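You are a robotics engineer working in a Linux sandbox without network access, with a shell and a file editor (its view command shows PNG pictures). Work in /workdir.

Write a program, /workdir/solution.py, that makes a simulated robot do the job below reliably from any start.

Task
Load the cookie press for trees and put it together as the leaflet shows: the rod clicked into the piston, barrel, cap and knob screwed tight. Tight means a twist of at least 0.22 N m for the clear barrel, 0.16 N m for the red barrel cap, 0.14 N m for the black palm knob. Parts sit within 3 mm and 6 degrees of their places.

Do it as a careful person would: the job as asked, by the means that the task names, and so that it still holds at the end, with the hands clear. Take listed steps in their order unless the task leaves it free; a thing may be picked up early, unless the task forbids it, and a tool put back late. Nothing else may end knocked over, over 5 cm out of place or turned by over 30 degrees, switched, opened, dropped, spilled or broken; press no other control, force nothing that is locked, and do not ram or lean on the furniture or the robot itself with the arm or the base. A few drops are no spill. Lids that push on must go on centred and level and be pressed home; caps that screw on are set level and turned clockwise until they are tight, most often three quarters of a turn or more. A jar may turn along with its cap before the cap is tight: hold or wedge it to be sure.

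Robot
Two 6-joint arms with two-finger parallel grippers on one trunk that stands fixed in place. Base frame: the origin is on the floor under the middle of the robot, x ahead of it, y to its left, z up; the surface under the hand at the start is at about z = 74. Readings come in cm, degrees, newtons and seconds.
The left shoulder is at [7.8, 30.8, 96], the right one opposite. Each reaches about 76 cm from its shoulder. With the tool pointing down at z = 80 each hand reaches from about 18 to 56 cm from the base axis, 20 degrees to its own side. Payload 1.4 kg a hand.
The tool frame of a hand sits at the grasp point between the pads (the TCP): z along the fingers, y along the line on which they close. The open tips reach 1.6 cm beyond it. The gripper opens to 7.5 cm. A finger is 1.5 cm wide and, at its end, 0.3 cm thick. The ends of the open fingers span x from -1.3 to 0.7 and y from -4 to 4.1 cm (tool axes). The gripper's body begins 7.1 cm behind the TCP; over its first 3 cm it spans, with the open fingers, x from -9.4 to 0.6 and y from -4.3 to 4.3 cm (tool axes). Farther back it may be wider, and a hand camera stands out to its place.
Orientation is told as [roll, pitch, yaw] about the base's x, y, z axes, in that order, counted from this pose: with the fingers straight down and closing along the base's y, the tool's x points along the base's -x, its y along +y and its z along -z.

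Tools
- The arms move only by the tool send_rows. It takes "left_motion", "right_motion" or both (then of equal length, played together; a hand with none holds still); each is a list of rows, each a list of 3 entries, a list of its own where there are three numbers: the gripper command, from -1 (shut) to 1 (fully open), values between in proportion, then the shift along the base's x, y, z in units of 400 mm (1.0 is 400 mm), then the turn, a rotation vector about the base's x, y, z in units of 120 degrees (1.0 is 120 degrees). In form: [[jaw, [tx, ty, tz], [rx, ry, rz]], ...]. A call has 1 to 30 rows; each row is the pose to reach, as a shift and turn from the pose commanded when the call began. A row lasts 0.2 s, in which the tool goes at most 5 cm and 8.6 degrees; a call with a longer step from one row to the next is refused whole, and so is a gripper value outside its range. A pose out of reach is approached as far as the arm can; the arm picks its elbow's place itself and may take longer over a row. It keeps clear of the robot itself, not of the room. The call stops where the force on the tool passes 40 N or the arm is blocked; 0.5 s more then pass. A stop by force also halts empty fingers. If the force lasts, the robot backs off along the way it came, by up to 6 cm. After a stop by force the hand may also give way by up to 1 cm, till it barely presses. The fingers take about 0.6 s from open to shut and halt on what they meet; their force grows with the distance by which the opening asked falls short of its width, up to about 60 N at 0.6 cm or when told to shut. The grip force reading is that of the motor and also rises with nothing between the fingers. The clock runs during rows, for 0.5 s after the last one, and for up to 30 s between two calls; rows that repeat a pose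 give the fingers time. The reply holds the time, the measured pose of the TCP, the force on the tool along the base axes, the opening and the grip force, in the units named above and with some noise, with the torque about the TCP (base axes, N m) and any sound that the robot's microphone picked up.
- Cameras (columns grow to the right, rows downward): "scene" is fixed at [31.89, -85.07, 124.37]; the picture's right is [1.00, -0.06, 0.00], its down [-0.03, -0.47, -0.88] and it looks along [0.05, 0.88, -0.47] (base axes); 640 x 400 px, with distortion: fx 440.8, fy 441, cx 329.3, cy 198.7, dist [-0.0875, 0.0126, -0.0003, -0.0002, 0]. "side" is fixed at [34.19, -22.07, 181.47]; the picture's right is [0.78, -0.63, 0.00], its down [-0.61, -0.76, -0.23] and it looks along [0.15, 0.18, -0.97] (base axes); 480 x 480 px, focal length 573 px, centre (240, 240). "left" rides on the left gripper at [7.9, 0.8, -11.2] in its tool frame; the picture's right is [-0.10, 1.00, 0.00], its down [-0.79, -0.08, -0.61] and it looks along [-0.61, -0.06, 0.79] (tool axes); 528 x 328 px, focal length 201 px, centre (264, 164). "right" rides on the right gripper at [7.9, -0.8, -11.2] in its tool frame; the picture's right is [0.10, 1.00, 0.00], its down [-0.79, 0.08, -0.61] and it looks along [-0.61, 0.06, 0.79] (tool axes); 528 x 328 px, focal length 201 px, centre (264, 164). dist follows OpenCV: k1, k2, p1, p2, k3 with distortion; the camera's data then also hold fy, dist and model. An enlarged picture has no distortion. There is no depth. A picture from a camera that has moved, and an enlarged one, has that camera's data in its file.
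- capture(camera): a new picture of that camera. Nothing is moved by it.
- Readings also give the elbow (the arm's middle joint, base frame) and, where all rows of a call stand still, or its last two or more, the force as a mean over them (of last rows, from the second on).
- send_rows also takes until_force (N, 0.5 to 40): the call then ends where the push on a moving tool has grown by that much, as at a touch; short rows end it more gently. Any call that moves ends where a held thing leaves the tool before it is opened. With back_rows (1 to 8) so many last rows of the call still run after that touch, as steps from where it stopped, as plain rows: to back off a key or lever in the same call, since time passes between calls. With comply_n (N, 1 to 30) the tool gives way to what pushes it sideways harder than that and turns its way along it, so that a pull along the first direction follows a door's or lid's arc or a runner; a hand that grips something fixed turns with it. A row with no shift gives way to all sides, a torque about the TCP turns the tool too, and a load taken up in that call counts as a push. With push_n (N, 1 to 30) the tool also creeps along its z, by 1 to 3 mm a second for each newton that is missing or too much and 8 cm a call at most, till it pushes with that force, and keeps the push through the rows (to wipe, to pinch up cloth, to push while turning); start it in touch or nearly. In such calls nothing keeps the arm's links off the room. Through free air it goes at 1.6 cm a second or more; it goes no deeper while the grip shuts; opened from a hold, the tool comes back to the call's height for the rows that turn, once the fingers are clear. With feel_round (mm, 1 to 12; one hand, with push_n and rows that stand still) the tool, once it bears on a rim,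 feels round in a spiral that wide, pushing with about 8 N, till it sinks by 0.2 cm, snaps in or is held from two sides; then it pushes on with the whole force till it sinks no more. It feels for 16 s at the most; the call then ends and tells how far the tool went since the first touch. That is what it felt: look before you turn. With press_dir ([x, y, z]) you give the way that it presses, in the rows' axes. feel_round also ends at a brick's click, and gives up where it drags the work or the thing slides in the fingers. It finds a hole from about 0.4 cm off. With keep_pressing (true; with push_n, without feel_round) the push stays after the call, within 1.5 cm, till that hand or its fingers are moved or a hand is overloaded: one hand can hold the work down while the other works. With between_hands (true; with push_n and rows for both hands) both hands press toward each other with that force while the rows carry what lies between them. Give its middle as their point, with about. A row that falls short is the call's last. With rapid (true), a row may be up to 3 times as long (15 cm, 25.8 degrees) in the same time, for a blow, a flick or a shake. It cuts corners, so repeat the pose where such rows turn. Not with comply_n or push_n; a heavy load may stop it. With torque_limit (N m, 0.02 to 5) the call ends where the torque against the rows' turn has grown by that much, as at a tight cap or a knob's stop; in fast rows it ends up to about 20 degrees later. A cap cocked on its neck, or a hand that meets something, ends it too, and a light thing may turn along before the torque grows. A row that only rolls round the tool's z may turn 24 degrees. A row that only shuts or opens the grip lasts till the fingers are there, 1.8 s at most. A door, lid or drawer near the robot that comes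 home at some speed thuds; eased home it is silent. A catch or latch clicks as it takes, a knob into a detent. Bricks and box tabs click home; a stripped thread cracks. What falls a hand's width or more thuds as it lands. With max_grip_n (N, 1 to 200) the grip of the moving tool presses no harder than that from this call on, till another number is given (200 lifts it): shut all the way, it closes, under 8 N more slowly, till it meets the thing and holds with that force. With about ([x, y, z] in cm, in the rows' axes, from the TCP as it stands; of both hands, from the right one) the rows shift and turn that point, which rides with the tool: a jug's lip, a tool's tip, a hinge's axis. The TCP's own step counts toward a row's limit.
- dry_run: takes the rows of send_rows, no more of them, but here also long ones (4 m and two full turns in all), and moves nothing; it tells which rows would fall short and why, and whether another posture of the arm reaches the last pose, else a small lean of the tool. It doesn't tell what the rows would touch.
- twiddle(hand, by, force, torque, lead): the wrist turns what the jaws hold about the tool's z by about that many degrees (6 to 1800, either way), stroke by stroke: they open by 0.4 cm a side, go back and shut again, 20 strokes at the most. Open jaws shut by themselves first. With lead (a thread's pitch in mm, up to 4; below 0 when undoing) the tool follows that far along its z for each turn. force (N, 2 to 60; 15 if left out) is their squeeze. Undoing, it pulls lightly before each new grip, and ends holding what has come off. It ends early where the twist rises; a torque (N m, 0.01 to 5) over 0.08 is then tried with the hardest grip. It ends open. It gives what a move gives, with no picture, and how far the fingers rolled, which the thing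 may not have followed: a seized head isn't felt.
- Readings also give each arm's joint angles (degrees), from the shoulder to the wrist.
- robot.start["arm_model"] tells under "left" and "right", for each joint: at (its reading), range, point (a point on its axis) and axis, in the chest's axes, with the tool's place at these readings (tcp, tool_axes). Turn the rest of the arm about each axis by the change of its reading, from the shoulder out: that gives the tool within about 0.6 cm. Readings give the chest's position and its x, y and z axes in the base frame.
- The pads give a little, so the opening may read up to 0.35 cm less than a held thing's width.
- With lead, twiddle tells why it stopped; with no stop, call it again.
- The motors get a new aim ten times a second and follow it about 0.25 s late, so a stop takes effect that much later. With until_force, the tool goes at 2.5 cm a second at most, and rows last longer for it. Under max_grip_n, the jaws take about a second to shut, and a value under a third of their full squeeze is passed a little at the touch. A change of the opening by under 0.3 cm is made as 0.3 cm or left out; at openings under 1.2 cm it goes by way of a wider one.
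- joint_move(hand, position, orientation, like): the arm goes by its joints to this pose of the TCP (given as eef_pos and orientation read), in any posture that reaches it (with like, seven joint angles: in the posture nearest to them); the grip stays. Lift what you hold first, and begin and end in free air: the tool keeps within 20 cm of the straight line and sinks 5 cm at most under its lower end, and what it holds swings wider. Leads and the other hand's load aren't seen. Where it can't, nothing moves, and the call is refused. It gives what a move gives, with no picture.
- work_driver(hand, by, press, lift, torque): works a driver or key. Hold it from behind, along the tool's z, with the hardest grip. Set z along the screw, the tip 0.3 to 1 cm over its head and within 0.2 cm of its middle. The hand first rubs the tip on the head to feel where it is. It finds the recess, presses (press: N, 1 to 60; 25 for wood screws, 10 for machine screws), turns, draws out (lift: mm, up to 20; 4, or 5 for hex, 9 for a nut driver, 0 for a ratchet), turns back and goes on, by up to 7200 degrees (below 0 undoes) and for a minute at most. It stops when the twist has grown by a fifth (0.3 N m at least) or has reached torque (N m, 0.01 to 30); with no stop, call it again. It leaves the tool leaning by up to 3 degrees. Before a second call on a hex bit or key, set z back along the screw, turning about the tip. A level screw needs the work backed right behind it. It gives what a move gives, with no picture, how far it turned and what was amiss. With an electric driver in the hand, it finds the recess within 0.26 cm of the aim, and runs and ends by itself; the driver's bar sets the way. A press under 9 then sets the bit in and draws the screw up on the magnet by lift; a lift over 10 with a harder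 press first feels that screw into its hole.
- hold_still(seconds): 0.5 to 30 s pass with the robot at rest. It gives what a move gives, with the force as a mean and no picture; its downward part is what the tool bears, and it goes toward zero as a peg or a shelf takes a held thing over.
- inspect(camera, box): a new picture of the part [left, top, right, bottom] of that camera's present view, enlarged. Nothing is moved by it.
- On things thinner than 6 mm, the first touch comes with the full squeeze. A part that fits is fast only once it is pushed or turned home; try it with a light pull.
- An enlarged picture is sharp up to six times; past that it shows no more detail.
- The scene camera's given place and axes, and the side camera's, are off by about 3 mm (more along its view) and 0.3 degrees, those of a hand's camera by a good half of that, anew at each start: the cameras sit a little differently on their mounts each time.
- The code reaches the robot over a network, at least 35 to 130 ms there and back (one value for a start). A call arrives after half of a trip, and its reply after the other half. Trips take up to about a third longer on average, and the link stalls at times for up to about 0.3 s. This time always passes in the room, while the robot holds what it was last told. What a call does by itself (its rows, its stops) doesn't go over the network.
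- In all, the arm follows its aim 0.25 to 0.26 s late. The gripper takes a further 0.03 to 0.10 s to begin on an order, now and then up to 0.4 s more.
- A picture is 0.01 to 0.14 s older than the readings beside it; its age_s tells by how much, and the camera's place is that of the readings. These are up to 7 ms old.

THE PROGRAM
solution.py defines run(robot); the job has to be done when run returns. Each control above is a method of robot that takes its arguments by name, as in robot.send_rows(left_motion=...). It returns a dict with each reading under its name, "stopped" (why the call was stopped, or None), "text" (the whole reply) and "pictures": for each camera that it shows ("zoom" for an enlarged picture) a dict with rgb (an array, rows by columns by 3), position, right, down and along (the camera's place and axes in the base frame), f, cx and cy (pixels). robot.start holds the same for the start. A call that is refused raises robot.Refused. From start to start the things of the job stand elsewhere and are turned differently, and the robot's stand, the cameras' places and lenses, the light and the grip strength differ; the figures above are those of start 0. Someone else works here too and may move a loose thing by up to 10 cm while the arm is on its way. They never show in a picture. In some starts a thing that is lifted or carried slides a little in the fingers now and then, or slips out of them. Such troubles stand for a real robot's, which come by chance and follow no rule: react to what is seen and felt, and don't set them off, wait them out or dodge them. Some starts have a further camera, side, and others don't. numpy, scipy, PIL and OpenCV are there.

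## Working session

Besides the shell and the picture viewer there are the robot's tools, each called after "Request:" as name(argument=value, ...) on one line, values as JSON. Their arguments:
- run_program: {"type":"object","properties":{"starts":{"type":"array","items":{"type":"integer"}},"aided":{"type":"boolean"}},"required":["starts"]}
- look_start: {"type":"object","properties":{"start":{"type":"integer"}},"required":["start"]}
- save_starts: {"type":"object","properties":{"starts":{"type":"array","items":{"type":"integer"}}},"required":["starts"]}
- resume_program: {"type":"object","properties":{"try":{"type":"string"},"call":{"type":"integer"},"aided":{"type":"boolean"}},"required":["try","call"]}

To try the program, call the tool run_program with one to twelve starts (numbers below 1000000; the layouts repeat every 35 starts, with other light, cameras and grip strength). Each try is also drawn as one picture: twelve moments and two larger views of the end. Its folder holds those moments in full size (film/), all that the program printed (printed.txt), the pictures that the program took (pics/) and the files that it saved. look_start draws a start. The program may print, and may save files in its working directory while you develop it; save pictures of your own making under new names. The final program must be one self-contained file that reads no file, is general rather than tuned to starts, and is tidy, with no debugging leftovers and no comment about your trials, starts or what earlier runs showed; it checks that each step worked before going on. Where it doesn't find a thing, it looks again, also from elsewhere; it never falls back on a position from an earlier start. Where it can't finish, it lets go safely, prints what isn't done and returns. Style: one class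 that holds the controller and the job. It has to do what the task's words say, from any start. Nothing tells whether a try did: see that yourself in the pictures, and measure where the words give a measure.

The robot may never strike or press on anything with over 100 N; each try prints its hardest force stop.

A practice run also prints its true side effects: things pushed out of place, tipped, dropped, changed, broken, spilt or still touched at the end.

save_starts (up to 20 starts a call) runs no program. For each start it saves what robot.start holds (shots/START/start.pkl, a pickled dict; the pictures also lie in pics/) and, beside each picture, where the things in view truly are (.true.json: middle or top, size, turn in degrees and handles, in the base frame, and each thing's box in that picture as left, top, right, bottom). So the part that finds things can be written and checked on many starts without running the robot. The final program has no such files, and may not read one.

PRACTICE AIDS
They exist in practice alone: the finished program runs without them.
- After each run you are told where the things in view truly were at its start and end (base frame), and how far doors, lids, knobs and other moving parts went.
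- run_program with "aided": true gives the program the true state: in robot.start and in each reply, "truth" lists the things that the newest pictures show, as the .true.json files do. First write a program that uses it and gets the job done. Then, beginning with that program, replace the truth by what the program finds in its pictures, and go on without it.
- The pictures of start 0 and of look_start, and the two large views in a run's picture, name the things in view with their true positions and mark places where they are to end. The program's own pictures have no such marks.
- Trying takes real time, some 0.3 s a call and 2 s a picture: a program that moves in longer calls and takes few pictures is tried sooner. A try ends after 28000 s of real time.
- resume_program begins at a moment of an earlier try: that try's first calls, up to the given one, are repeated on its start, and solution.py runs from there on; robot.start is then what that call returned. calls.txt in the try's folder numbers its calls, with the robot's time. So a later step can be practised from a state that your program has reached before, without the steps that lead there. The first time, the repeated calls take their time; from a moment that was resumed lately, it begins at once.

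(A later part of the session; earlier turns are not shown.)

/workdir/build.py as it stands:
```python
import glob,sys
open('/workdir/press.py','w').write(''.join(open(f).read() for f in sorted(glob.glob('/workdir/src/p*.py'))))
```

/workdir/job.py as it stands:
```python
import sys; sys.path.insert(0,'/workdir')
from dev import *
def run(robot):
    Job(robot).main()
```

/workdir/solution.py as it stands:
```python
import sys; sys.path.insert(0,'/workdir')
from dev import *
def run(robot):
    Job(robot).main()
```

```bash
cd /workdir && cat src/p6_grasp.py
```

```text
    # ---- taking and setting down

    def merits(self, hand, pose, grip, opening, rise, ignore):
        """How well the hand can come down by the rise to each spin of a grip on a part."""
        p, R = spun(pose, grip, SPINS)
        raised = grounding(p, R, opening)
        stages = [joint_readings(self.arms[hand], p + np.outer(raised + share * rise, UP), R)
                  for share in (0, 0.4, 1)]
        leeway = np.min([self.leeway(hand, *stage) for stage in stages], 0)
        merit, usable = np.full(len(SPINS), -np.inf), np.flatnonzero(leeway > 3)
        if len(usable):
            spheres, ignore = hand_spheres(opening), [other_hand(hand), *ignore]
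            gap = np.min([self.clearance(hand, angles[usable], spheres, ignore) for angles, _ in stages], 0)
            merit[usable] = (np.where(gap > 0.1, 2 * np.sqrt(np.clip(gap, 0, 2.5)), -np.inf)
                             + np.minimum(leeway[usable], 20) / 10
                             - abs(stages[0][0][usable, 4:]).sum(1) / 3)
        return merit - 4 * raised

    def stance(self, hand, pose, hold, opening, rise, ignore):
        """The merit of the best way to have a part at this pose with this hold, and the tool's
        pose in the part's frame for it."""
        merit = self.merits(hand, pose, invert(hold), opening, rise, ignore)
        return merit.max(), turned(invert(hold), np.zeros(3), turn(SPINS[merit.argmax()] * UP))

    def choose(self, name, pose, choices, goals):
        """The best hand and hold to take a part from this pose to one of the goals, or None.
        A goal is a pose, the rise above it that is needed, and the parts to be ignored there."""
        fit, plans = FITS[name], []
        ends = [pose, upended(SHAPES[name], pose)][:1 + fit.two_way]
        if name == "barrel":
            ends = [end for end in ends if end[1][:, 2] @ self.barrel_top > -0.3]
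        near = self.stack(name) + {"rod": ["holder"], "barrel": ["ring", "disc"]}.get(name, [])
        opening = min(fit.width + 2, FULL_OPENING)
        for hand in HANDS:
            for rank, hold in enumerate(choices):
                takes = [self.stance(hand, end, hold, opening, 5, near) + (end,) for end in ends]
                merit, grip, end = max(takes, key=lambda take: take[0])
                for goal in goals if merit > -np.inf else ():
                    there = self.stance(hand, goal[0], hold, fit.width + 1, goal[1], [name] + goal[2])[0]
                    plans.append(Record(merit=merit + there - 0.3 * rank, hand=hand, grip=grip,
                                        pose=end, opening=opening, near=near))
        return best(plans)

    def check(self, camera, *names):
        """Makes sure that a loose part or a stack is still about where it was, and measures it."""
        root, results = self.root(names[0]), []
        for eye, doubt in ((camera, 0.05), (camera, 0.5), ("scene", 0)):
            if doubt < 0.5 or missed(results):
                self.loosen(root, np.array([1, 1, 0.2, 0.03, 0.03, 0.1]) * doubt)
                results += [self.look(eye, name) for name in names]
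            if True in results:
                return
        if missed(results):
            self.lose(root)
            raise Trouble(f"the {names[0]} is not where it was")

    def check_load(self, hand):
        """Measures how the held part sits in the fingers, in which it may have slid."""
        name = self.arms[hand].held
        for doubt in (0.04, 0.5):
            self.loosen(name, [doubt, 0.02, doubt, 0.005, doubt / 3, 0.005])
            if any([self.look(hand, part) for part in self.stack(name)]):
                return
        raise Trouble(f"the {name} is not seen in the {hand} hand")

    def clasp(self, hand, width, squeeze):
        """Shuts the fingers on something that should be so wide."""
        arm = self.arms[hand]
        self.set_jaw(hand, 0, squeeze)
        if abs(arm.opening - width) > 0.45:
            raise Trouble(f"the {hand} hand shut to {arm.opening} cm instead of {width}")
        arm.width = arm.opening

    def take(self, name, plan):
        """Picks a part up as planned, looking at it anew on the way down."""
        hand, fit, frame = plan.hand, FITS[name], self.frames[name]
        frame.pose = plan.pose

        def above(rise):
            pose = compose(self.pose(name), plan.grip)
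            return shifted(pose, (rise + grounding(*pose, plan.opening)) * UP)

        self.park(other_hand(hand))
        self.set_jaw(hand, plan.opening)
        self.travel(hand, above(5))
        self.scan(hand)
        if self.frames[name] is not frame or not frame.shape:
            raise Trouble(f"the {name} has been moved")
        self.check(hand, name)
        self.look("scene", name)
        if self.clearance(hand, self.line(hand, above(5), above(0)), self.carried(hand), plan.near).min() < -0.3:
            raise Trouble(f"something is in the way to the {name}")
        self.glide(hand, above(1.2))
        self.check(hand, name)
        self.glide(hand, above(0), 0.6)
        self.settle(hand, above(0), 0.15, 1.5 if name in ("disc", "piston", "cap") else 0.5)
        if grounding(*above(-0.1), plan.opening) > 0.09:
            self.push(hand, 3)
        self.clasp(hand, fit.width, fit.squeeze)
        self.relax(hand)
        self.lift(hand, name, 5)

    def lift(self, hand, name, rise):
        """Lifts a part or a stack that the fingers have shut on."""
        self.attach(name, hand)
        self.arms[hand].held = name
        self.loosen(name, [0.1, 0.15, 0.1, 2 * DEG, 2 * DEG, 2 * DEG])
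        self.shift(hand, rise * UP)
        self.check_load(hand)

    def let_go(self, hand, margin=1.2):
        """Opens the fingers by the margin; what they held stays where it is."""
        arm = self.arms[hand]
        self.relax(hand)
        if arm.held:
            self.attach(arm.held, None)
            self.loosen(arm.held, [0.15, 0.15, 0.1, DEG, DEG, DEG])
            arm.held = None
        self.set_jaw(hand, arm.opening + margin)

    def holding(self, hand, point, axis=UP):
        """The tool's pose that puts the held part's foot at the point, with its axis as given."""
        p, R = self.pose(self.arms[hand].held)
        return shifted(turned(self.pose(hand), p, swing(R[:, 2], axis)), point - p)

    def bring(self, hand, goal, rise, ignore):
        """Carries the held part to so high above the goal."""
        arm = self.arms[hand]
        merit, grip = self.stance(hand, goal, self.frames[arm.held].pose, arm.width + 1, rise, ignore)
        if merit == -np.inf:
            raise Trouble(f"the {hand} hand can't bring the {arm.held} to its place")
        self.travel(hand, shifted(compose(goal, grip), rise * UP))
        self.check_load(hand)

    def set_down(self, hand, goal):
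        """Puts the held part on the table at the goal."""
        arm, name, axis = self.arms[hand], self.arms[hand].held, goal[1][:, 2]
        self.bring(hand, shifted(goal, 0.5 * UP), 3, [])
        self.glide(hand, self.holding(hand, goal[0] + 0.8 * UP, axis))
        self.check_load(hand)
        for _ in range(6):
            self.glide(hand, self.holding(hand, goal[0] - 0.25 * UP, axis), 0.4)
            if arm.force[2] > 1.5:
                break
        self.let_go(hand, 2)
        self.add(name, None, (np.r_[self.pose(name)[0][:2], goal[0][2]], goal[1]),
                 [0.3, 0.3, 0.03, 0.004, 0.004, 0.06 * (abs(axis[2]) < 0.5)])
        if name == "barrel" and self.barrel_top.any():
            self.barrel_top = axis
        self.retreat(hand)
        self.check(hand, *self.stack(name))

    def layovers(self, name):
        """Poses in which a part can rest on the free table."""
        shape, poses = SHAPES[name], []
        for spot in self.free_spots(name, 8):
            poses.append((spot, np.eye(3)))
            for axis in heading(np.arange(0, 360, 45) * DEG) if name == "barrel" else ():
                poses.append((spot + shape.radius * UP - axis * shape.height / 2, along(axis)))
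        return [pose for pose in poses
                if self.gap_at(body_spheres(shape, pose)[:, :3], self.stack(name)).min() > 1.5]

    def onward(self, name, pose, goal):
        """The merit of the best way on from a layover to the goal."""
        top, self.barrel_top = self.barrel_top, pose[1][:, 2] * self.barrel_top.any()
        plan = self.choose(name, pose, FITS[name].good, [goal])
        self.barrel_top = top
        return plan.merit if plan else -np.inf

    def serves(self, hand, goal):
        """Whether the part sits in the fingers in a way in which it can be brought to the goal."""
        arm = self.arms[hand]
        shape, hold = SHAPES[arm.held], self.frames[arm.held].pose
        return (any(np.linalg.norm(middle(shape, hold) - middle(shape, good)) < 1.5
                    and angle_between(hold[1][:, 2], good[1][:, 2]) < 20 * DEG
                    for good in FITS[arm.held].good)
                and self.stance(hand, goal[0], hold, arm.width + 1, *goal[1:])[0] > -np.inf)

    def put_aside(self, hand, goal):
        """Sets the held part down where it can be taken with a better hold or by the other hand."""
        arm, plans = self.arms[hand], []
        for pose in self.layovers(arm.held):
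            merit = self.stance(hand, shifted(pose, 0.5 * UP), self.frames[arm.held].pose, arm.width + 2, 3, [])[0]
            if merit > -np.inf:
                plans.append(Record(merit=merit + max(self.onward(arm.held, pose, goal), -20), pose=pose))
        if not plans:
            raise Trouble(f"the {hand} hand can't set the {arm.held} down")
        self.set_down(hand, best(plans).pose)

    def fetch(self, name, goal):
        """Gets a part into a hand that can take it to the goal, if need be by way of the table."""
        for _ in range(7):
            hand = self.root(name)
            if hand in HANDS and self.serves(hand, goal):
                return hand
            if hand in HANDS:
                self.put_aside(hand, goal)
                continue
            self.find(name)
            plan = self.choose(name, self.pose(name), FITS[name].good, [goal]) or self.choose(
                name, self.pose(name), FITS[name].spare,
                [(pose, 3, []) for pose in self.layovers(name) if self.onward(name, pose, goal) > -np.inf])
            if not plan:
                break
            self.take(name, plan)
        raise Trouble(f"no hand can take the {name}")
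```

```bash
cd /workdir && cat src/p7_job.py
```

```text
    # ---- fitting parts together

    def on_axis(self, guide, height):
        p, R = self.pose(guide)
        return p + height * R[:, 2]

    def height(self, name, guide):
        """How high a part's foot is along its guide."""
        p, R = self.pose(guide)
        return (self.pose(name)[0] - p) @ R[:, 2]

    def lowest_foot(self, hand, fit):
        """How low the held part can go before the fingers meet the rim."""
        if fit.rim is None:
            return fit.seat
        p, R = self.frames[self.arms[hand].held].pose
        spheres = hand_spheres(fit.width + 0.8)
        return max(fit.seat, fit.rim + 0.15 - ((spheres[:, :3] - p) @ R[:, 2] - spheres[:, 3]).min())

    def check_fit(self, hand, guide):
        """Measures the held part and its guide; the clear barrel needs a second point of view."""
        self.check_load(hand)
        self.check(hand, guide)
        for name in ("barrel", "ring") if self.arms[hand].held == "barrel" else ():
            self.look("scene", name)

    def line_up(self, hand, fit):
        """Holds the part just above its entry, in line with its guide."""
        for rise, tolerance in ((0.9, 0.25), (0.5, 0.15), (0.45, 0.08)):
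            height = max(fit.entry, self.lowest_foot(hand, fit) - 0.2) + rise
            self.settle(hand, self.holding(hand, self.on_axis(fit.guide, height)), tolerance)
            if tolerance > 0.1:
                self.check_fit(hand, fit.guide)

    def sink(self, hand, fit, depth):
        """Lowers the held part along its guide to this height. False if it catches on the way."""
        arm = self.arms[hand]
        for _ in range(25):
            height = self.height(arm.held, fit.guide)
            if height < depth + (0.25 if arm.force[2] > 4 else 0.12):
                return True
            if arm.force[2] > 4 and not self.wiggle(hand, fit, max(height - 0.35, depth + 0.25)):
                return self.height(arm.held, fit.guide) < depth + 0.4
            goal = max(depth, self.height(arm.held, fit.guide) - 1.5)
            self.glide(hand, self.holding(hand, self.on_axis(fit.guide, goal)), 0.5)
        return False

    def wiggle(self, hand, fit, depth):
        """Feels round in a spiral under a light push. True if the part has dropped to this height."""
        arm = self.arms[hand]
        self.relax(hand)
        start, share = self.pose(hand), np.linspace(0, 1, 40)
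        self.push(hand, 4)
        for inner, outer in ((0, 0.3), (0.3, 0.5), (0.5, 0.7)):
            offsets = np.interp(share, [0, 0.1, 0.9, 1], [0, inner, outer, 0])[:, None] * heading(14 * share)
            path = joint_readings(arm, start[0] + offsets, np.tile(start[1], (len(share), 1, 1)))[0]
            self.follow(hand, pressing(arm, path, -4 * UP), 0.3)
            if self.height(arm.held, fit.guide) < depth:
                break
        dropped = self.height(arm.held, fit.guide) < depth
        self.relax(hand)
        return dropped

    def insert(self, name):
        """Fetches a part and lowers it into its place, or as far as the fingers allow."""
        fit = FITS[name]
        self.scan("scene")
        self.find("ring")
        depth = fit.seat if fit.rim is None else max(fit.seat, fit.rim - SHAPES[name].height + 1)
        goal = ((self.on_axis(fit.guide, depth), np.eye(3)), fit.entry + 2.5 - depth,
                [part for part in self.stack("ring") if part != "rod"])
        hand = self.fetch(name, goal)
        self.bring(hand, *goal)
        self.check(hand, fit.guide)
        self.look("scene", name)
        for _ in range(3):
            self.line_up(hand, fit)
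            depth = self.lowest_foot(hand, fit)
            if depth > fit.entry:
                self.settle(hand, self.holding(hand, self.on_axis(fit.guide, depth)), 0.075, 0.3)
            if depth > fit.entry or self.sink(hand, fit, depth):
                return hand
            self.glide(hand, self.holding(hand, self.on_axis(fit.guide, fit.entry + 1.5)), 1)
        raise Trouble(f"the {name} does not go in")

    def join(self, name, base, height, play):
        """From now on a part sits on the base, at this height and within so much play."""
        self.add(name, base, (height * UP, np.eye(3)), [play, play, 0.1, play / 6, play / 6, 0])

    def drop_in(self, name, play):
        """Puts in a part that needs no force, and sees that it has come to rest at its seat."""
        fit = FITS[name]
        self.find("ring")
        self.find(name)
        if self.root(name) == name and self.seated(name, fit.guide, fit.seat):
            self.join(name, fit.guide, fit.seat, play)
        if self.root(name) != "ring":
            hand = self.insert(name)
            self.let_go(hand, 0.8)
            self.join(name, fit.guide, fit.seat, play)
            self.loosen(name, [0, 0, 0.25, 0.04, 0.04, 0])
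            self.retreat(hand)
            self.check(hand, fit.guide)
        self.confirm_seat(name, fit.guide, fit.seat)

    def seated(self, name, base, seat):
        (p, R), axis = self.pose(name), self.pose(base)[1][:, 2]
        return (abs(self.height(name, base) - seat) < 0.3 and angle_between(R[:, 2], axis) < 5 * DEG
                and np.linalg.norm(p - self.on_axis(base, seat)) < 0.6)

    def confirm_seat(self, name, base, seat):
        if not any([self.look(camera, name) for camera in CAMERAS]) or not self.seated(name, base, seat):
            self.lose(name)
            raise Trouble(f"the {name} does not sit in its place")

    def click_rod(self):
        """Pushes the rod home from above; held at a slant, it is stood in the socket and taken anew."""
        if self.root("rod") == "ring":
            return self.confirm_seat("rod", "piston", FITS["rod"].seat)
        hand = self.insert("rod")
        if self.pose(hand)[1][2, 2] > -np.cos(38 * DEG):
            self.let_go(hand, 2)
            self.retreat(hand)
            self.check(hand, "rod")
            hand = self.insert("rod")
        clicked = False
        for force in (13, 17, 21, 24):
            pushing = self.push(hand, force)
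            clicked = "snap" in str(self.reading.get("heard"))
            if clicked or not pushing:
                break
        self.relax(hand)
        if not clicked:
            raise Trouble("the rod does not click into the piston")
        self.let_go(hand, 2)
        self.join("rod", "piston", FITS["rod"].seat, 0.02)
        self.loosen("piston", [0.06, 0.06, 0.02, 0.005, 0.005, 0])
        self.retreat(hand)
        self.check(hand, "rod", "barrel")

    # ---- screwing

    def wind(self, hand, name, angle, push, pace=3.0):
        """Turns the hand about a part's axis, pressing down meanwhile. False if it is stopped."""
        arm, centre, start = self.arms[hand], self.pose(name)[0], self.pose(hand)
        p, R = spun((centre, np.eye(3)), shifted(start, -centre),
                    np.linspace(0, angle, 2 + int(abs(angle) / (4 * DEG))))
        path = pressing(arm, joint_readings(arm, p, R)[0], -push * UP)
        return self.follow(hand, np.vstack([np.linspace(arm.aim, path[0], 6), path]), pace)

    def facing(self, hand, name):
        """A frame at an upright part's foot, from which the spins of this hand are counted."""
        p = self.pose(name)[0]
        out = p - self.arms[hand].foot
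        return p, turn(np.arctan2(out[1], out[0]) * UP)

    def spin(self, hand, name):
        across = self.pose(hand)[1][:, 1] @ self.facing(hand, name)[1]
        return np.arctan2(-across[0], across[1])

    def grips(self, hand, name, spins, rise=0.0):
        """The tool's poses for screwing a part at these spins."""
        return spun(shifted(self.facing(hand, name), rise * UP), THREADS[name].grip, spins)

    def grip(self, hand, name, spin, rise=0.0):
        return tuple(part[0] for part in self.grips(hand, name, [spin], rise))

    def headroom(self, name):
        """How far a hand that screws a part has to rise to be clear of the stack."""
        top = max(self.on_axis(part, SHAPES[part].height)[2] for part in self.stack(name))
        return top + TIP + 1.5 - compose(self.pose(name), THREADS[name].grip)[0][2]

    def turning_plans(self, hand, name):
        """Ways for this hand to screw a part: its arc of spins, the door through which it comes
        and goes, and how the other hand steadies the base meanwhile."""
        screw, arm, helper = THREADS[name], self.arms[hand], other_hand(hand)
        free, doors = (self.merits(hand, self.facing(hand, name), screw.grip, FULL_OPENING, rise,
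                                   self.stack(name)) for rise in (0, self.headroom(name)))
        options = [] if screw.steadying else [(0, np.inf, None)]
        turning = arm_spheres(arm, joint_readings(arm, *self.grips(hand, name, SPINS))[0],
                              hand_spheres(FITS[name].width + 2))
        pose, opening = self.facing(helper, screw.base), min(FITS[screw.base].width + 3, FULL_OPENING)
        for hold in screw.steadying:
            merit = np.minimum(*(self.merits(helper, pose, invert(shifted(hold, back * UP)), opening, 0,
                                             self.stack(name)) for back in (0, 5)))
            angles = joint_readings(self.arms[helper], *spun(pose, invert(hold), SPINS))[0]
            for k in np.flatnonzero(merit > -np.inf):
                spheres = arm_spheres(self.arms[helper], angles[k:k + 1], hand_spheres(opening))
                options.append((merit[k], gaps_to(spheres, *turning), (hold, SPINS[k], opening)))
        for merit, gaps, steadying in options:
            plan = widest_arc((free > -np.inf) & (gaps > 1), doors)
            if plan:
                plan.merit = merit + 1.5 * plan.merit + self.in_grip(hand, name, plan.arc)
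                plan.hand, plan.steadying = hand, steadying
                yield plan

    def in_grip(self, hand, name, arc):
        """Whether the hand is round the part already, as it has to be for screwing."""
        spin, (p, R) = self.spin(hand, name), self.pose(hand)
        goal = self.grip(hand, name, spin)
        return (arc[0] - 4 * DEG < spin < arc[1] + 4 * DEG and np.linalg.norm(p - goal[0]) < 2
                and angle_between(R[:, 2], goal[1][:, 2]) < 8 * DEG)

    def come_round(self, hand, name, door):
        """Brings the open hand down round a part that is to be screwed."""
        self.set_jaw(hand, FITS[name].width + 2)
        self.travel(hand, self.grip(hand, name, door, self.headroom(name) + 0.5))
        self.check(hand, name)
        self.settle(hand, self.grip(hand, name, door, self.headroom(name) - 0.5), 0.3)
        self.glide(hand, self.grip(hand, name, door, 0.8))

    def swivel(self, hand, name, spin):
        """Lets go of a part that is being screwed on, and turns the open hand round it to this spin."""
        arm = self.arms[hand]
        self.let_go(hand, FITS[name].width + 2 - arm.opening)
        self.loosen(self.root(name), [0.3, 0.3, 0.02, 0, 0, 0])
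        self.check(hand, name)
        path = joint_readings(arm, *self.grips(hand, name, np.linspace(self.spin(hand, name), spin, 40)))[0]
        if not self.follow(hand, np.vstack([arm.angles, path]), 3):
            raise Trouble(f"the {hand} hand can't turn round the {name}")

    def regrip(self, hand, name, spin):
        self.swivel(hand, name, spin)
        self.check(hand, name, THREADS[name].base)
        self.settle(hand, self.grip(hand, name, spin), 0.15)
        self.clasp(hand, FITS[name].width, 60)

    def steady(self, helper, name, hold, spin, opening):
        """The helping hand comes in from the side and grips the part."""
        def goal(back):
            p, R = self.facing(helper, name)
            return compose((p, R @ turn(spin * UP)), invert(shifted(hold, back * UP)))

        self.set_jaw(helper, opening)
        self.travel(helper, goal(5))
        self.check(helper, *self.stack(name))
        self.glide(helper, goal(2.5))
        self.check(helper, *self.stack(name))
        self.glide(helper, goal(0), 1)
        self.settle(helper, goal(0), 0.1)
        self.clasp(helper, FITS[name].width, 60)

    def tighten(self, hand, name, arc):
        """Turns a part on in short steps till what is under it slips: the steadied base in the
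        other hand's fingers, or the stack on the table under a hard push. True if it is tight."""
        screw, arm, twists, tight = THREADS[name], self.arms[hand], [], 0
        pushing = all(self.push(hand, push) for push in screw.pushes)
        while pushing and self.spin(hand, name) - arc[0] > 10 * DEG and len(twists) < 9 and tight < 2:
            pushing = (self.wind(hand, name, -12 * DEG, screw.pushes[-1], 1.0)
                       and arm.force[2] > screw.pushes[-1] - 12)
            twists.append(arm.torque[2])
            tight += len(twists) > 2 and np.median(twists[-3:]) > screw.twist
        return tight > 0

    def mind_ends(self):
        """The barrel's ends look alike, but only the lower one takes the ring's thread."""
        if self.height("barrel", "ring") < THREADS["barrel"].seat + 0.25:
            frame = self.frames["barrel"]
            if frame.parent == "ring":
                self.attach("barrel", None)
            frame.pose = upended(SHAPES["barrel"], frame.pose)
            self.loosen("barrel", [0.05] * 3 + [0] * 3)
            self.loosen("ring", [0.6, 0.6, 0, 0, 0, 0])
            self.barrel_top = -UP
            raise Trouble("the barrel is the wrong way up")

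    def set_on_thread(self, name):
        screw, hand = THREADS[name], self.insert(name)
        self.push(hand, 6)
        if name == "barrel":
            self.relax(hand)
            self.check_fit(hand, "ring")
            self.mind_ends()
        self.let_go(hand, 2)
        self.join(name, screw.base, screw.seat + screw.pitch * screw.turns, 0.05)
        self.loosen(name, [0, 0, 0.2, 0, 0, 0])
        self.turns_left[name] = screw.turns

    def screw_down(self, hand, name, arc):
        """Turns a part stroke by stroke until it is tight."""
        screw, shares = THREADS[name], [0.5, 0.9, 0.1] * 2
        while shares:
            left = self.turns_left[name] * 2 * np.pi
            stroke = min(np.ptp(arc), left if left > 0.3 else 100 * DEG)
            first = arc[0] + stroke + shares[0] * (np.ptp(arc) - stroke)
            self.regrip(hand, name, first)
            if name == "barrel" and self.turns_left[name] > screw.turns - 0.7:
                self.mind_ends()
            if left <= 0.3 and self.tighten(hand, name, arc):
                return
            if left <= 0.3 or not self.wind(hand, name, -stroke, min(screw.pushes[0], 10)):
                shares.pop(0)
            self.turns_left[name] = max(left - max(first - self.spin(hand, name), 0.1), 0) / 2 / np.pi
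            p, R = self.frames[name].pose
            fall = (left / 2 / np.pi - self.turns_left[name]) * screw.pitch
            self.frames[name].pose = p - fall * UP, R
            self.loosen(name, [0, 0, 0.1, 0, 0, 0])
        raise Trouble(f"the {name} does not get tight")

    def screw_on(self, name):
        """Sets a part on its thread, screws it tight and sees that it has come down to its seat."""
        screw = THREADS[name]
        self.find("ring")
        if self.root(name) == "ring" and missed([self.look(camera, name) for camera in CAMERAS]):
            self.lose(name)
        if self.root(name) != "ring":
            self.set_on_thread(name)
        plan = best(plan for hand in HANDS for plan in self.turning_plans(hand, name))
        if not plan:
            raise Trouble(f"no hand has room to turn the {name}")
        hand, helper = plan.hand, other_hand(plan.hand)
        self.retreat(helper)
        self.park(helper)
        if plan.steadying:
            self.retreat(hand)
            self.park(hand)
            self.steady(helper, screw.base, *plan.steadying)
        if not self.in_grip(hand, name, plan.arc):
            self.retreat(hand)
            self.come_round(hand, name, plan.door)
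        self.screw_down(hand, name, plan.arc)
        self.swivel(hand, name, plan.door)
        self.retreat(hand)
        if plan.steadying:
            self.let_go(helper, 2.5)
            self.retreat(helper)
        self.loosen("ring", [0.5, 0.5, 0, 0, 0, 0])
        self.check(hand, *self.stack(name)[::-1])
        self.confirm_seat(name, screw.base, screw.seat)

    # ---- the job

    def survey(self):
        for camera in self.vantages(LOOKOUTS[:2]):
            self.scan(camera)
        self.find("leaflet")

    def place_ring(self):
        """Stands the foot ring where both hands can work on it."""
        self.find("ring")
        spots = self.free_spots("ring", 1)
        if not spots:
            raise Trouble("there is no room to work on the table")
        if self.root("ring") in HANDS or np.linalg.norm(self.pose("ring")[0] - spots[0]) > 1.5:
            site = spots[0], np.eye(3)
            self.set_down(self.fetch("ring", (site, 3, [])), site)

    def recover(self):
        """Gets the hands clear after a step has gone wrong."""
        for hand, arm in self.arms.items():
            self.relax(hand)
        for hand, arm in self.arms.items():
            if not arm.held:
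                self.let_go(hand, 2.5)
                self.retreat(hand)
        for hand, arm in self.arms.items():
            if arm.held:
                self.retreat(hand)

    def attempt(self, title, step, *arguments):
        """Tries a step a few times. True once it has worked."""
        for count in range(8):
            try:
                if count:
                    self.recover()
                step(*arguments)
                return True
            except (Trouble, self.robot.Refused, ValueError, LookupError, cv2.error) as trouble:
                print(f"Trouble with '{title}': {trouble}")
        return False

    def steps(self):
        return [("look over the table", self.survey),
                ("stand the foot ring up", self.place_ring),
                ("lay the tree disc into the ring", self.drop_in, "disc", 0.05),
                ("screw the barrel tight", self.screw_on, "barrel"),
                ("load the dough", self.drop_in, "dough", 0.15),
                ("put the piston in", self.drop_in, "piston", 0.07),
                ("click the rod into the piston", self.click_rod),
                ("screw the cap tight", self.screw_on, "cap"),
                ("slide the collar on", self.drop_in, "collar", 0.03),
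                ("screw the knob tight", self.screw_on, "knob")]

    def work(self):
        left = self.steps()
        while left and self.attempt(*left[0]):
            left.pop(0)
        self.attempt("clear the hands", self.stand_back)
        print("Not done: " + "; ".join(step[0] for step in left) if left else "The cookie press is ready.")

    def stand_back(self):
        """Puts down whatever is still held and takes both hands away from the work."""
        self.recover()
        for hand, arm in self.arms.items():
            if arm.held:
                for spot in self.free_spots(arm.held, 1):
                    self.set_down(hand, (spot, np.eye(3)))
            self.park(hand)


def run(robot):
    CookiePress(robot).work()
```

```bash
cd /workdir && cat src/p2_fit.py
```

```text
# ---------------------------------------------------------------- pictures

# Ranges of hue in degrees, saturation and brightness.
TINTS = {
    "table": ((200, 232), (0.16, 0.7), (0.14, 0.7)),
    "red": ((-14, 9), (0.55, 1), (0.12, 1)),
    "orange": ((8, 29), (0.62, 1), (0.12, 1)),
    "yellow": ((32, 58), (0.68, 1), (0.45, 1)),
    "wood": ((24, 50), (0.3, 0.8), (0.15, 0.85)),
    "tan": ((28, 60), (0.2, 0.7), (0.25, 1)),
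    "green": ((90, 185), (0.25, 1), (0.03, 1)),
    "pink": ((-50, -5), (0.2, 0.62), (0.35, 1)),
    "white": ((-90, 270), (0, 0.22), (0.33, 1)),
    "black": ((-90, 270), (0, 1), (0, 0.17)),
    "steel": ((-90, 270), (0, 1), (0, 1)),
    "clear": ((150, 228), (0.04, 0.5), (0.2, 1)),
}


def tinted(colours, tint):
    low, high = np.array(TINTS[tint], np.float32).T
    return ((colours >= low) & (colours <= high)).all(-1)


def as_view(picture):
    """A picture freed of distortion, with its colours, and in tones with even noise."""
    rgb, f = np.asarray(picture["rgb"], np.uint8), picture["f"]
    centre = np.array([picture["cx"], picture["cy"]]) - 0.5
    distortion = np.array(picture.get("dist", np.zeros(5)), float)
    if distortion.any():
        rgb = cv2.undistort(rgb, np.array([[f, 0, centre[0]], [0, f, centre[1]], UP]), distortion)
    axes = np.stack([picture["right"], picture["down"], picture["along"]], 1)
    colours = cv2.cvtColor(cv2.GaussianBlur(rgb.astype(np.float32) / 255, (0, 0), 0.8), cv2.COLOR_RGB2HSV)
    colours[..., 0] = (colours[..., 0] + 90) % 360 - 90
    return Record(rgb=rgb, f=f, centre=centre, size=np.array(rgb.shape[1::-1]), bulge=distortion[0],
                  pose=(np.array(picture["position"], float), turn(turn_vector(axes))), colours=colours,
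                  tone=cv2.GaussianBlur(16 * np.sqrt(rgb.astype(np.float32) + 8), (0, 0), 0.8))


def project(view, points):
    local = (points - view.pose[0]) @ view.pose[1]
    return view.centre + view.f * local[..., :2] / np.maximum(local[..., 2:], 0.1)


def framed(view, points, border=3):
    pixels = project(view, points)
    return ((pixels > border) & (pixels < view.size - 1 - border)).all(-1)


def sample(image, pixels):
    """An image's values at the pixels, or at its border for those beyond it."""
    column, row = (np.clip(pixels[..., k] + 0.5, 0, image.shape[1 - k] - 1).astype(int) for k in (0, 1))
    return image[row, column]


# ---------------------------------------------------------------- fitting outlines to pictures

def nudged(pose, motion):
    return pose[0] + motion[:3], turn(motion[3:6]) @ pose[1]


def visible_outline(view, shape, pose, hidden, count):
    """About so many outline points in the body's frame, less those that can't be seen."""
    points, tangents = outline(shape, (view.pose[0] - pose[0]) @ pose[1], shape.girth / count)
    world = points @ pose[1].T + pose[0]
    seen = framed(view, world) & ~hidden(world)
    return Record(points=points[seen], tangents=tangents[seen], share=seen.sum() / max(len(seen), 1), tint=shape.tint,
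                  inner=0.8 * points[seen] + 0.1 * shape.height * UP)


def edge_model(view, edges, pose):
    """Pixels and normals of outline points, and their motion as the body shifts, turns, swells."""
    arms = edges.points @ pose[1].T
    local = (arms + pose[0] - view.pose[0]) @ view.pose[1]
    depth, axes = np.maximum(local[:, 2:], 0.1), view.pose[1].T
    slope = (axes[:2] - (local[:, :2] / depth)[..., None] * axes[2]) * (view.f / depth)[..., None]
    outward = unit(edges.points * [1, 1, 0]) @ pose[1].T
    direction = unit(dot(slope, (edges.tangents @ pose[1].T)[:, None]))
    return Record(pixels=view.centre + view.f * local[:, :2] / depth,
                  normals=direction[:, ::-1] * [1, -1],
                  inner=project(view, edges.inner @ pose[1].T + pose[0]),
                  motion=np.concatenate([slope, np.cross(arms[:, None], slope),
                                         slope @ outward[..., None]], 2))


def nearest_edges(view, pixels, normals, reach):
    """Offset along each normal to the likeliest edge, and the contrast of that edge."""
    offsets = np.arange(-reach - 1.5, reach + 1.6, 0.5)
    profile = 0
    for side in (-1.5, 0, 1.5):
        at = (pixels + side * normals[:, ::-1] * [1, -1])[:, None] + offsets[:, None] * normals[:, None]
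        profile = profile + cv2.remap(view.tone, at.astype(np.float32), None, cv2.INTER_LINEAR,
                                      borderMode=cv2.BORDER_REPLICATE) / 3
    slope = np.linalg.norm(profile[:, 2:] - profile[:, :-2], axis=2)
    before, here, after, offsets = slope[:, :-2], slope[:, 1:-1], slope[:, 2:], offsets[2:-2]
    merit = ((here >= before) & (here > after)) * np.minimum(here, 25)
    best = np.arange(len(pixels)), (merit * np.exp(-1.4 * (offsets / reach) ** 2)).argmax(1)
    bend = np.minimum(before[best] - 2 * here[best] + after[best], -1e-6)
    return offsets[best[1]] + 0.25 * np.clip((before[best] - after[best]) / bend, -1, 1), merit[best]


def edge_maps(view, blur):
    """How strongly an edge runs near each second pixel, for eight directions of its normal."""
    gx, gy = (cv2.Sobel(view.tone, cv2.CV_32F, *order) / 8 for order in ((1, 0), (0, 1)))
    xx, xy, yy = (cv2.pyrDown(dot(a, b)) for a, b in ((gx, gx), (gx, gy), (gy, gy)))
    maps = []
    for c, s in heading(np.arange(8) * np.pi / 8)[:, :2].astype(np.float32):
        strength = np.sqrt(np.clip(c * c * xx + 2 * c * s * xy + s * s * yy, 0, 64)) / 8
        maps.append(cv2.GaussianBlur(strength, (0, 0), blur / 2) * max(1, blur / 3))
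    return np.pad(maps - 0.8 * np.mean(maps, 0), ((0, 0), (1, 1), (1, 1)))


def likely_motions(view, model, tint, prior):
    """A few distinct small motions under which the outline lies near edges round its tint."""
    root = np.linalg.cholesky(prior)
    motion = model.motion[..., :6] @ root
    spread = np.sqrt((motion ** 2).sum((1, 2)).mean())
    if spread < 1.5:
        return [np.zeros(6)]
    random = np.random.default_rng(0)
    maps, matches = edge_maps(view, np.clip(spread / 8, 1.2, 6)), tinted(view.colours, tint)
    bins = np.round(np.arctan2(*model.normals.T[::-1]) * 8 / np.pi).astype(int) % 8
    draws = 1.4 * random.standard_normal((2500, 6))
    for scatter in (0.4, 0.2, None):
        moves = np.tensordot(draws, motion, (1, 2))
        at = np.clip(((model.pixels + moves) / 2 + 1.5).astype(int), 0, np.array(maps.shape[:0:-1]) - 1)
        merit = (120 * maps[bins, at[..., 1], at[..., 0]].mean(1)
                 + 20 * sample(matches, model.inner + moves).mean(1) - dot(draws, draws) / 2)
        draws = draws[np.argsort(-merit)]
        if scatter:
            draws = np.repeat(draws[:60], 20, 0) + scatter * random.standard_normal((1200, 6))
    across, chosen = dot(motion.transpose(2, 0, 1), model.normals), []
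    while len(draws) and len(chosen) < 3:
        chosen.append(root @ draws[0])
        draws = draws[((draws - draws[0]) @ across).std(1) > 2]
    return chosen + [np.zeros(6)]


def refine(view, edges, pose, prior, motion):
    """Pulls the outline onto the nearest edges; tells how well it fits and what it measures."""
    firmness = np.diag([0.0] * 6 + [1 / 0.012 ** 2])
    stiffness = firmness + np.pad(np.linalg.inv(prior), (0, 1))
    motion = np.r_[motion, 0]
    for reach in (7, 5, 4, 3, 2.5):
        model = edge_model(view, edges, nudged(pose, motion))
        rows = dot(model.motion.transpose(2, 0, 1), model.normals).T
        start = model.pixels + model.normals * rows[:, 6:] * motion[6]
        offsets, contrast = nearest_edges(view, start, model.normals, reach)
        values = offsets + rows @ motion
        for _ in range(4):
            misses = values - rows @ motion
            weights = np.clip(contrast / 8, 0, 1) / (1 + (4 * misses / reach) ** 2) * 150 / len(rows)
            info, pull = rows.T @ (rows * weights[:, None]), rows.T @ (weights * values)
            motion = np.linalg.solve(info + stiffness, pull)
    support = np.mean(np.clip((contrast - 1.5) / 3, 0, 1) * np.exp(-(misses / 1.2) ** 2))
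    info = info + firmness
    return Record(motion=motion[:6], support=support, surprise=motion @ stiffness @ motion,
                  match=tinted(sample(view.colours, model.inner), edges.tint).mean(), share=edges.share,
                  info=info[:6, :6] - np.outer(info[6, :6], info[6, :6]) / info[6, 6],
                  pull=pull[:6] - info[6, :6] * pull[6] / info[6, 6])


def fit_outline(view, shape, pose, prior, hidden):
    """The best fit of a body near its expected pose, or None if too little of it is in sight."""
    prior = prior + 1e-7 * np.eye(6)
    few = visible_outline(view, shape, pose, hidden, 200)
    if few.share < 0.3:
        return None
    fits = [refine(view, few, pose, prior, motion)
            for motion in likely_motions(view, edge_model(view, few, pose), shape.tint, prior)]
    motion = max(fits, key=lambda fit: 80 * fit.support + 20 * fit.match - fit.surprise / 2).motion
    many = visible_outline(view, shape, nudged(pose, motion), hidden, 600)
    return refine(view, many, pose, prior, motion) if many.share > 0.3 else None


def missed(results):
    """Whether some look should have shown a thing and none did."""
    return False in results and True not in results


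def as_measurement(fit, sight_line):
    """Rows, values and noise by which a fit measures the body's motion against the camera."""
    strength, directions = np.linalg.eigh(fit.info)
    root, directions = np.sqrt(strength[strength > 0.01]), directions.T[strength > 0.01]
    rows = root[:, None] * directions
    floor = np.diag([0.01 ** 2] * 3 + [(0.25 * DEG) ** 2] * 3)
    floor[:3, :3] += np.outer(sight_line, sight_line) * 0.002 ** 2
    return rows, directions @ fit.pull / root, np.eye(len(root)) + rows @ floor @ rows.T



# ---------------------------------------------------------------- searching pictures

GRID = np.stack(np.meshgrid(np.arange(14.0, 90), np.arange(-70.0, 71), [TABLE_Z], indexing="ij"), -1)[:, :, 0]


def rests(name, fallen):
    """The ways in which a thing may rest: the height of its middle, and how it is turned."""
    shape = SHAPES[name]
    if name == "leaflet":
        return [(13.3, turn(yaw * DEG * UP) @ turn([60 * DEG, 0, 0])) for yaw in range(-170, -9, 5)]
    if name in ("disc", "star", "heart"):
        return [(height, np.eye(3)) for height in (2.35, 0.15)[:1 + fallen]]
    if name == "rack" or name == "rod" and not fallen:
        return []
    ways = [(shape.height / 2, np.eye(3))]
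    if name in ("barrel", "dough") or fallen and name in ("rod", "collar"):
        step = 6 if name == "rod" else 15
        ways += [(shape.radius, along(heading(yaw * DEG))) for yaw in range(0, 180, step)]
    return ways


def silhouette(shape, R, sights):
    """Offsets from a thing's middle to points round its silhouette, for many lines of sight."""
    if shape.flat:
        return np.tile(outline(shape, None, shape.girth / 30)[0] @ R.T, (len(sights), 1, 1))
    side = unit(np.cross(sights, R[:, 2]))[:, None]
    forward = np.cross(R[:, 2], side) * np.sign(sights @ R[:, 2])[:, None, None]
    angles = np.linspace(0, np.pi, 7)[:, None]
    end = shape.radius * (np.cos(angles) * side - np.sin(angles) * forward) + shape.height / 2 * R[:, 2]
    flanks = np.linspace(-0.3, 0.3, 2 + int(shape.height / 3))[:, None] * shape.height * R[:, 2]
    half = np.concatenate([end, shape.radius * side + flanks], 1)
    return np.concatenate([half, -half], 1)


def likeness(view, shape, centres, R):
    """How much the picture looks as if the thing's middle were at each of these places."""
    sights = unit(centres - view.pose[0])
    rim = silhouette(shape, R, sights)
    out = 0.7 * unit(rim - dot(rim, sights[:, None])[..., None] * sights[:, None])
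    inside, outside = (sample(view.colours, project(view, centres[:, None] + offsets)) for offsets in
                       (np.concatenate([rim - 0.6 * out, (0.9 if shape.flat else 0.5) * rim], 1), rim + out))
    own, beyond, table = tinted(inside, shape.tint), tinted(outside, shape.tint), tinted(outside, "table")
    if shape.tint in ("clear", "steel"):
        level = np.median(outside[..., 2], axis=1, keepdims=True) + 0.02
        own, beyond = (matches & (stands_out(colours, level, shape.tint))
                       for matches, colours in ((own, inside), (beyond, outside)))
    ground = (table | tinted(outside, "wood")).mean(1)
    return own.mean(1) - (0.3 if shape.flat else 0.8) * beyond.mean(1) + np.minimum(ground, 0.5)


def stands_out(colours, level, tint):
    """Clear plastic is paler than the table round it, and steel darker, paler or greyer."""
    ratio = colours[..., 2] / level
    if tint == "clear":
        return ratio > 1.13
    return ((ratio < 0.75) | (ratio > 1.4)) & (colours[..., 1] < 0.6) | (colours[..., 1] < 0.2)


def sightings(view, shape, ways, usable):
    """The places of its middle and the turns at which a picture may show the thing, best first."""
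    found, chosen = [], []
    cells = (GRID[::2, ::2] if shape.flat else GRID).reshape(-1, 3)
    for height, R in ways:
        centres = cells[framed(view, cells + height * UP, 0)] + height * UP
        merit = likeness(view, shape, centres, R)
        best = np.argsort(-merit)[:min(1500 // len(ways), (merit > 0.9).sum())]
        found += [(merit[k], centres[k], R) for k in best[usable(centres[best])]]
    for _, centre, R in sorted(found, key=lambda sighting: -sighting[0]):
        sight = centre - view.pose[0]
        if all(np.linalg.norm(np.cross(sight, unit(other - view.pose[0]))) > 2.5
               or abs(R[:, 2] @ turns[:, 2]) < 0.8 for other, turns in chosen):
            chosen.append((centre, R))
        if len(chosen) == 10:
            break
    return chosen


def grazed(centres, radius, points, eye):
    """Which lines from the points to the eye pass through a sphere round one of the centres."""
    rays, offsets = (eye - points)[:, None], centres - points[:, None]
    nearest = np.clip(dot(offsets, rays) / dot(rays, rays), 0, 1)[..., None] * rays
    return (np.linalg.norm(offsets - nearest, axis=2) < radius).any(1)
```

```bash
cd /workdir && python build.py && cp job.py solution.py && cat ev lg
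```

```text
#!/bin/bash
# events of runs: ./ev 025
for d in /workdir/runs/$1_*; do echo "== $(basename $d)"; grep -E "^(TROUBLE|CRASH|END|FORGET|REFUSED|SHORT|STALE|STEP${2:-XX})" $d/log.txt | cut -c1-${3:-170} | uniq | head -${4:-14}; done
#!/bin/bash
grep -v " none " $1/log.txt | sed -e 's/ d\[[^]]*\] r\[[^]]*\]//' -e 's/ 0\.[0-9]*s$//' -e 's/the force on the tool changed by as much as was/FORCE/' | cut -c1-${3:-190} | tail -n +${2:-1}
```

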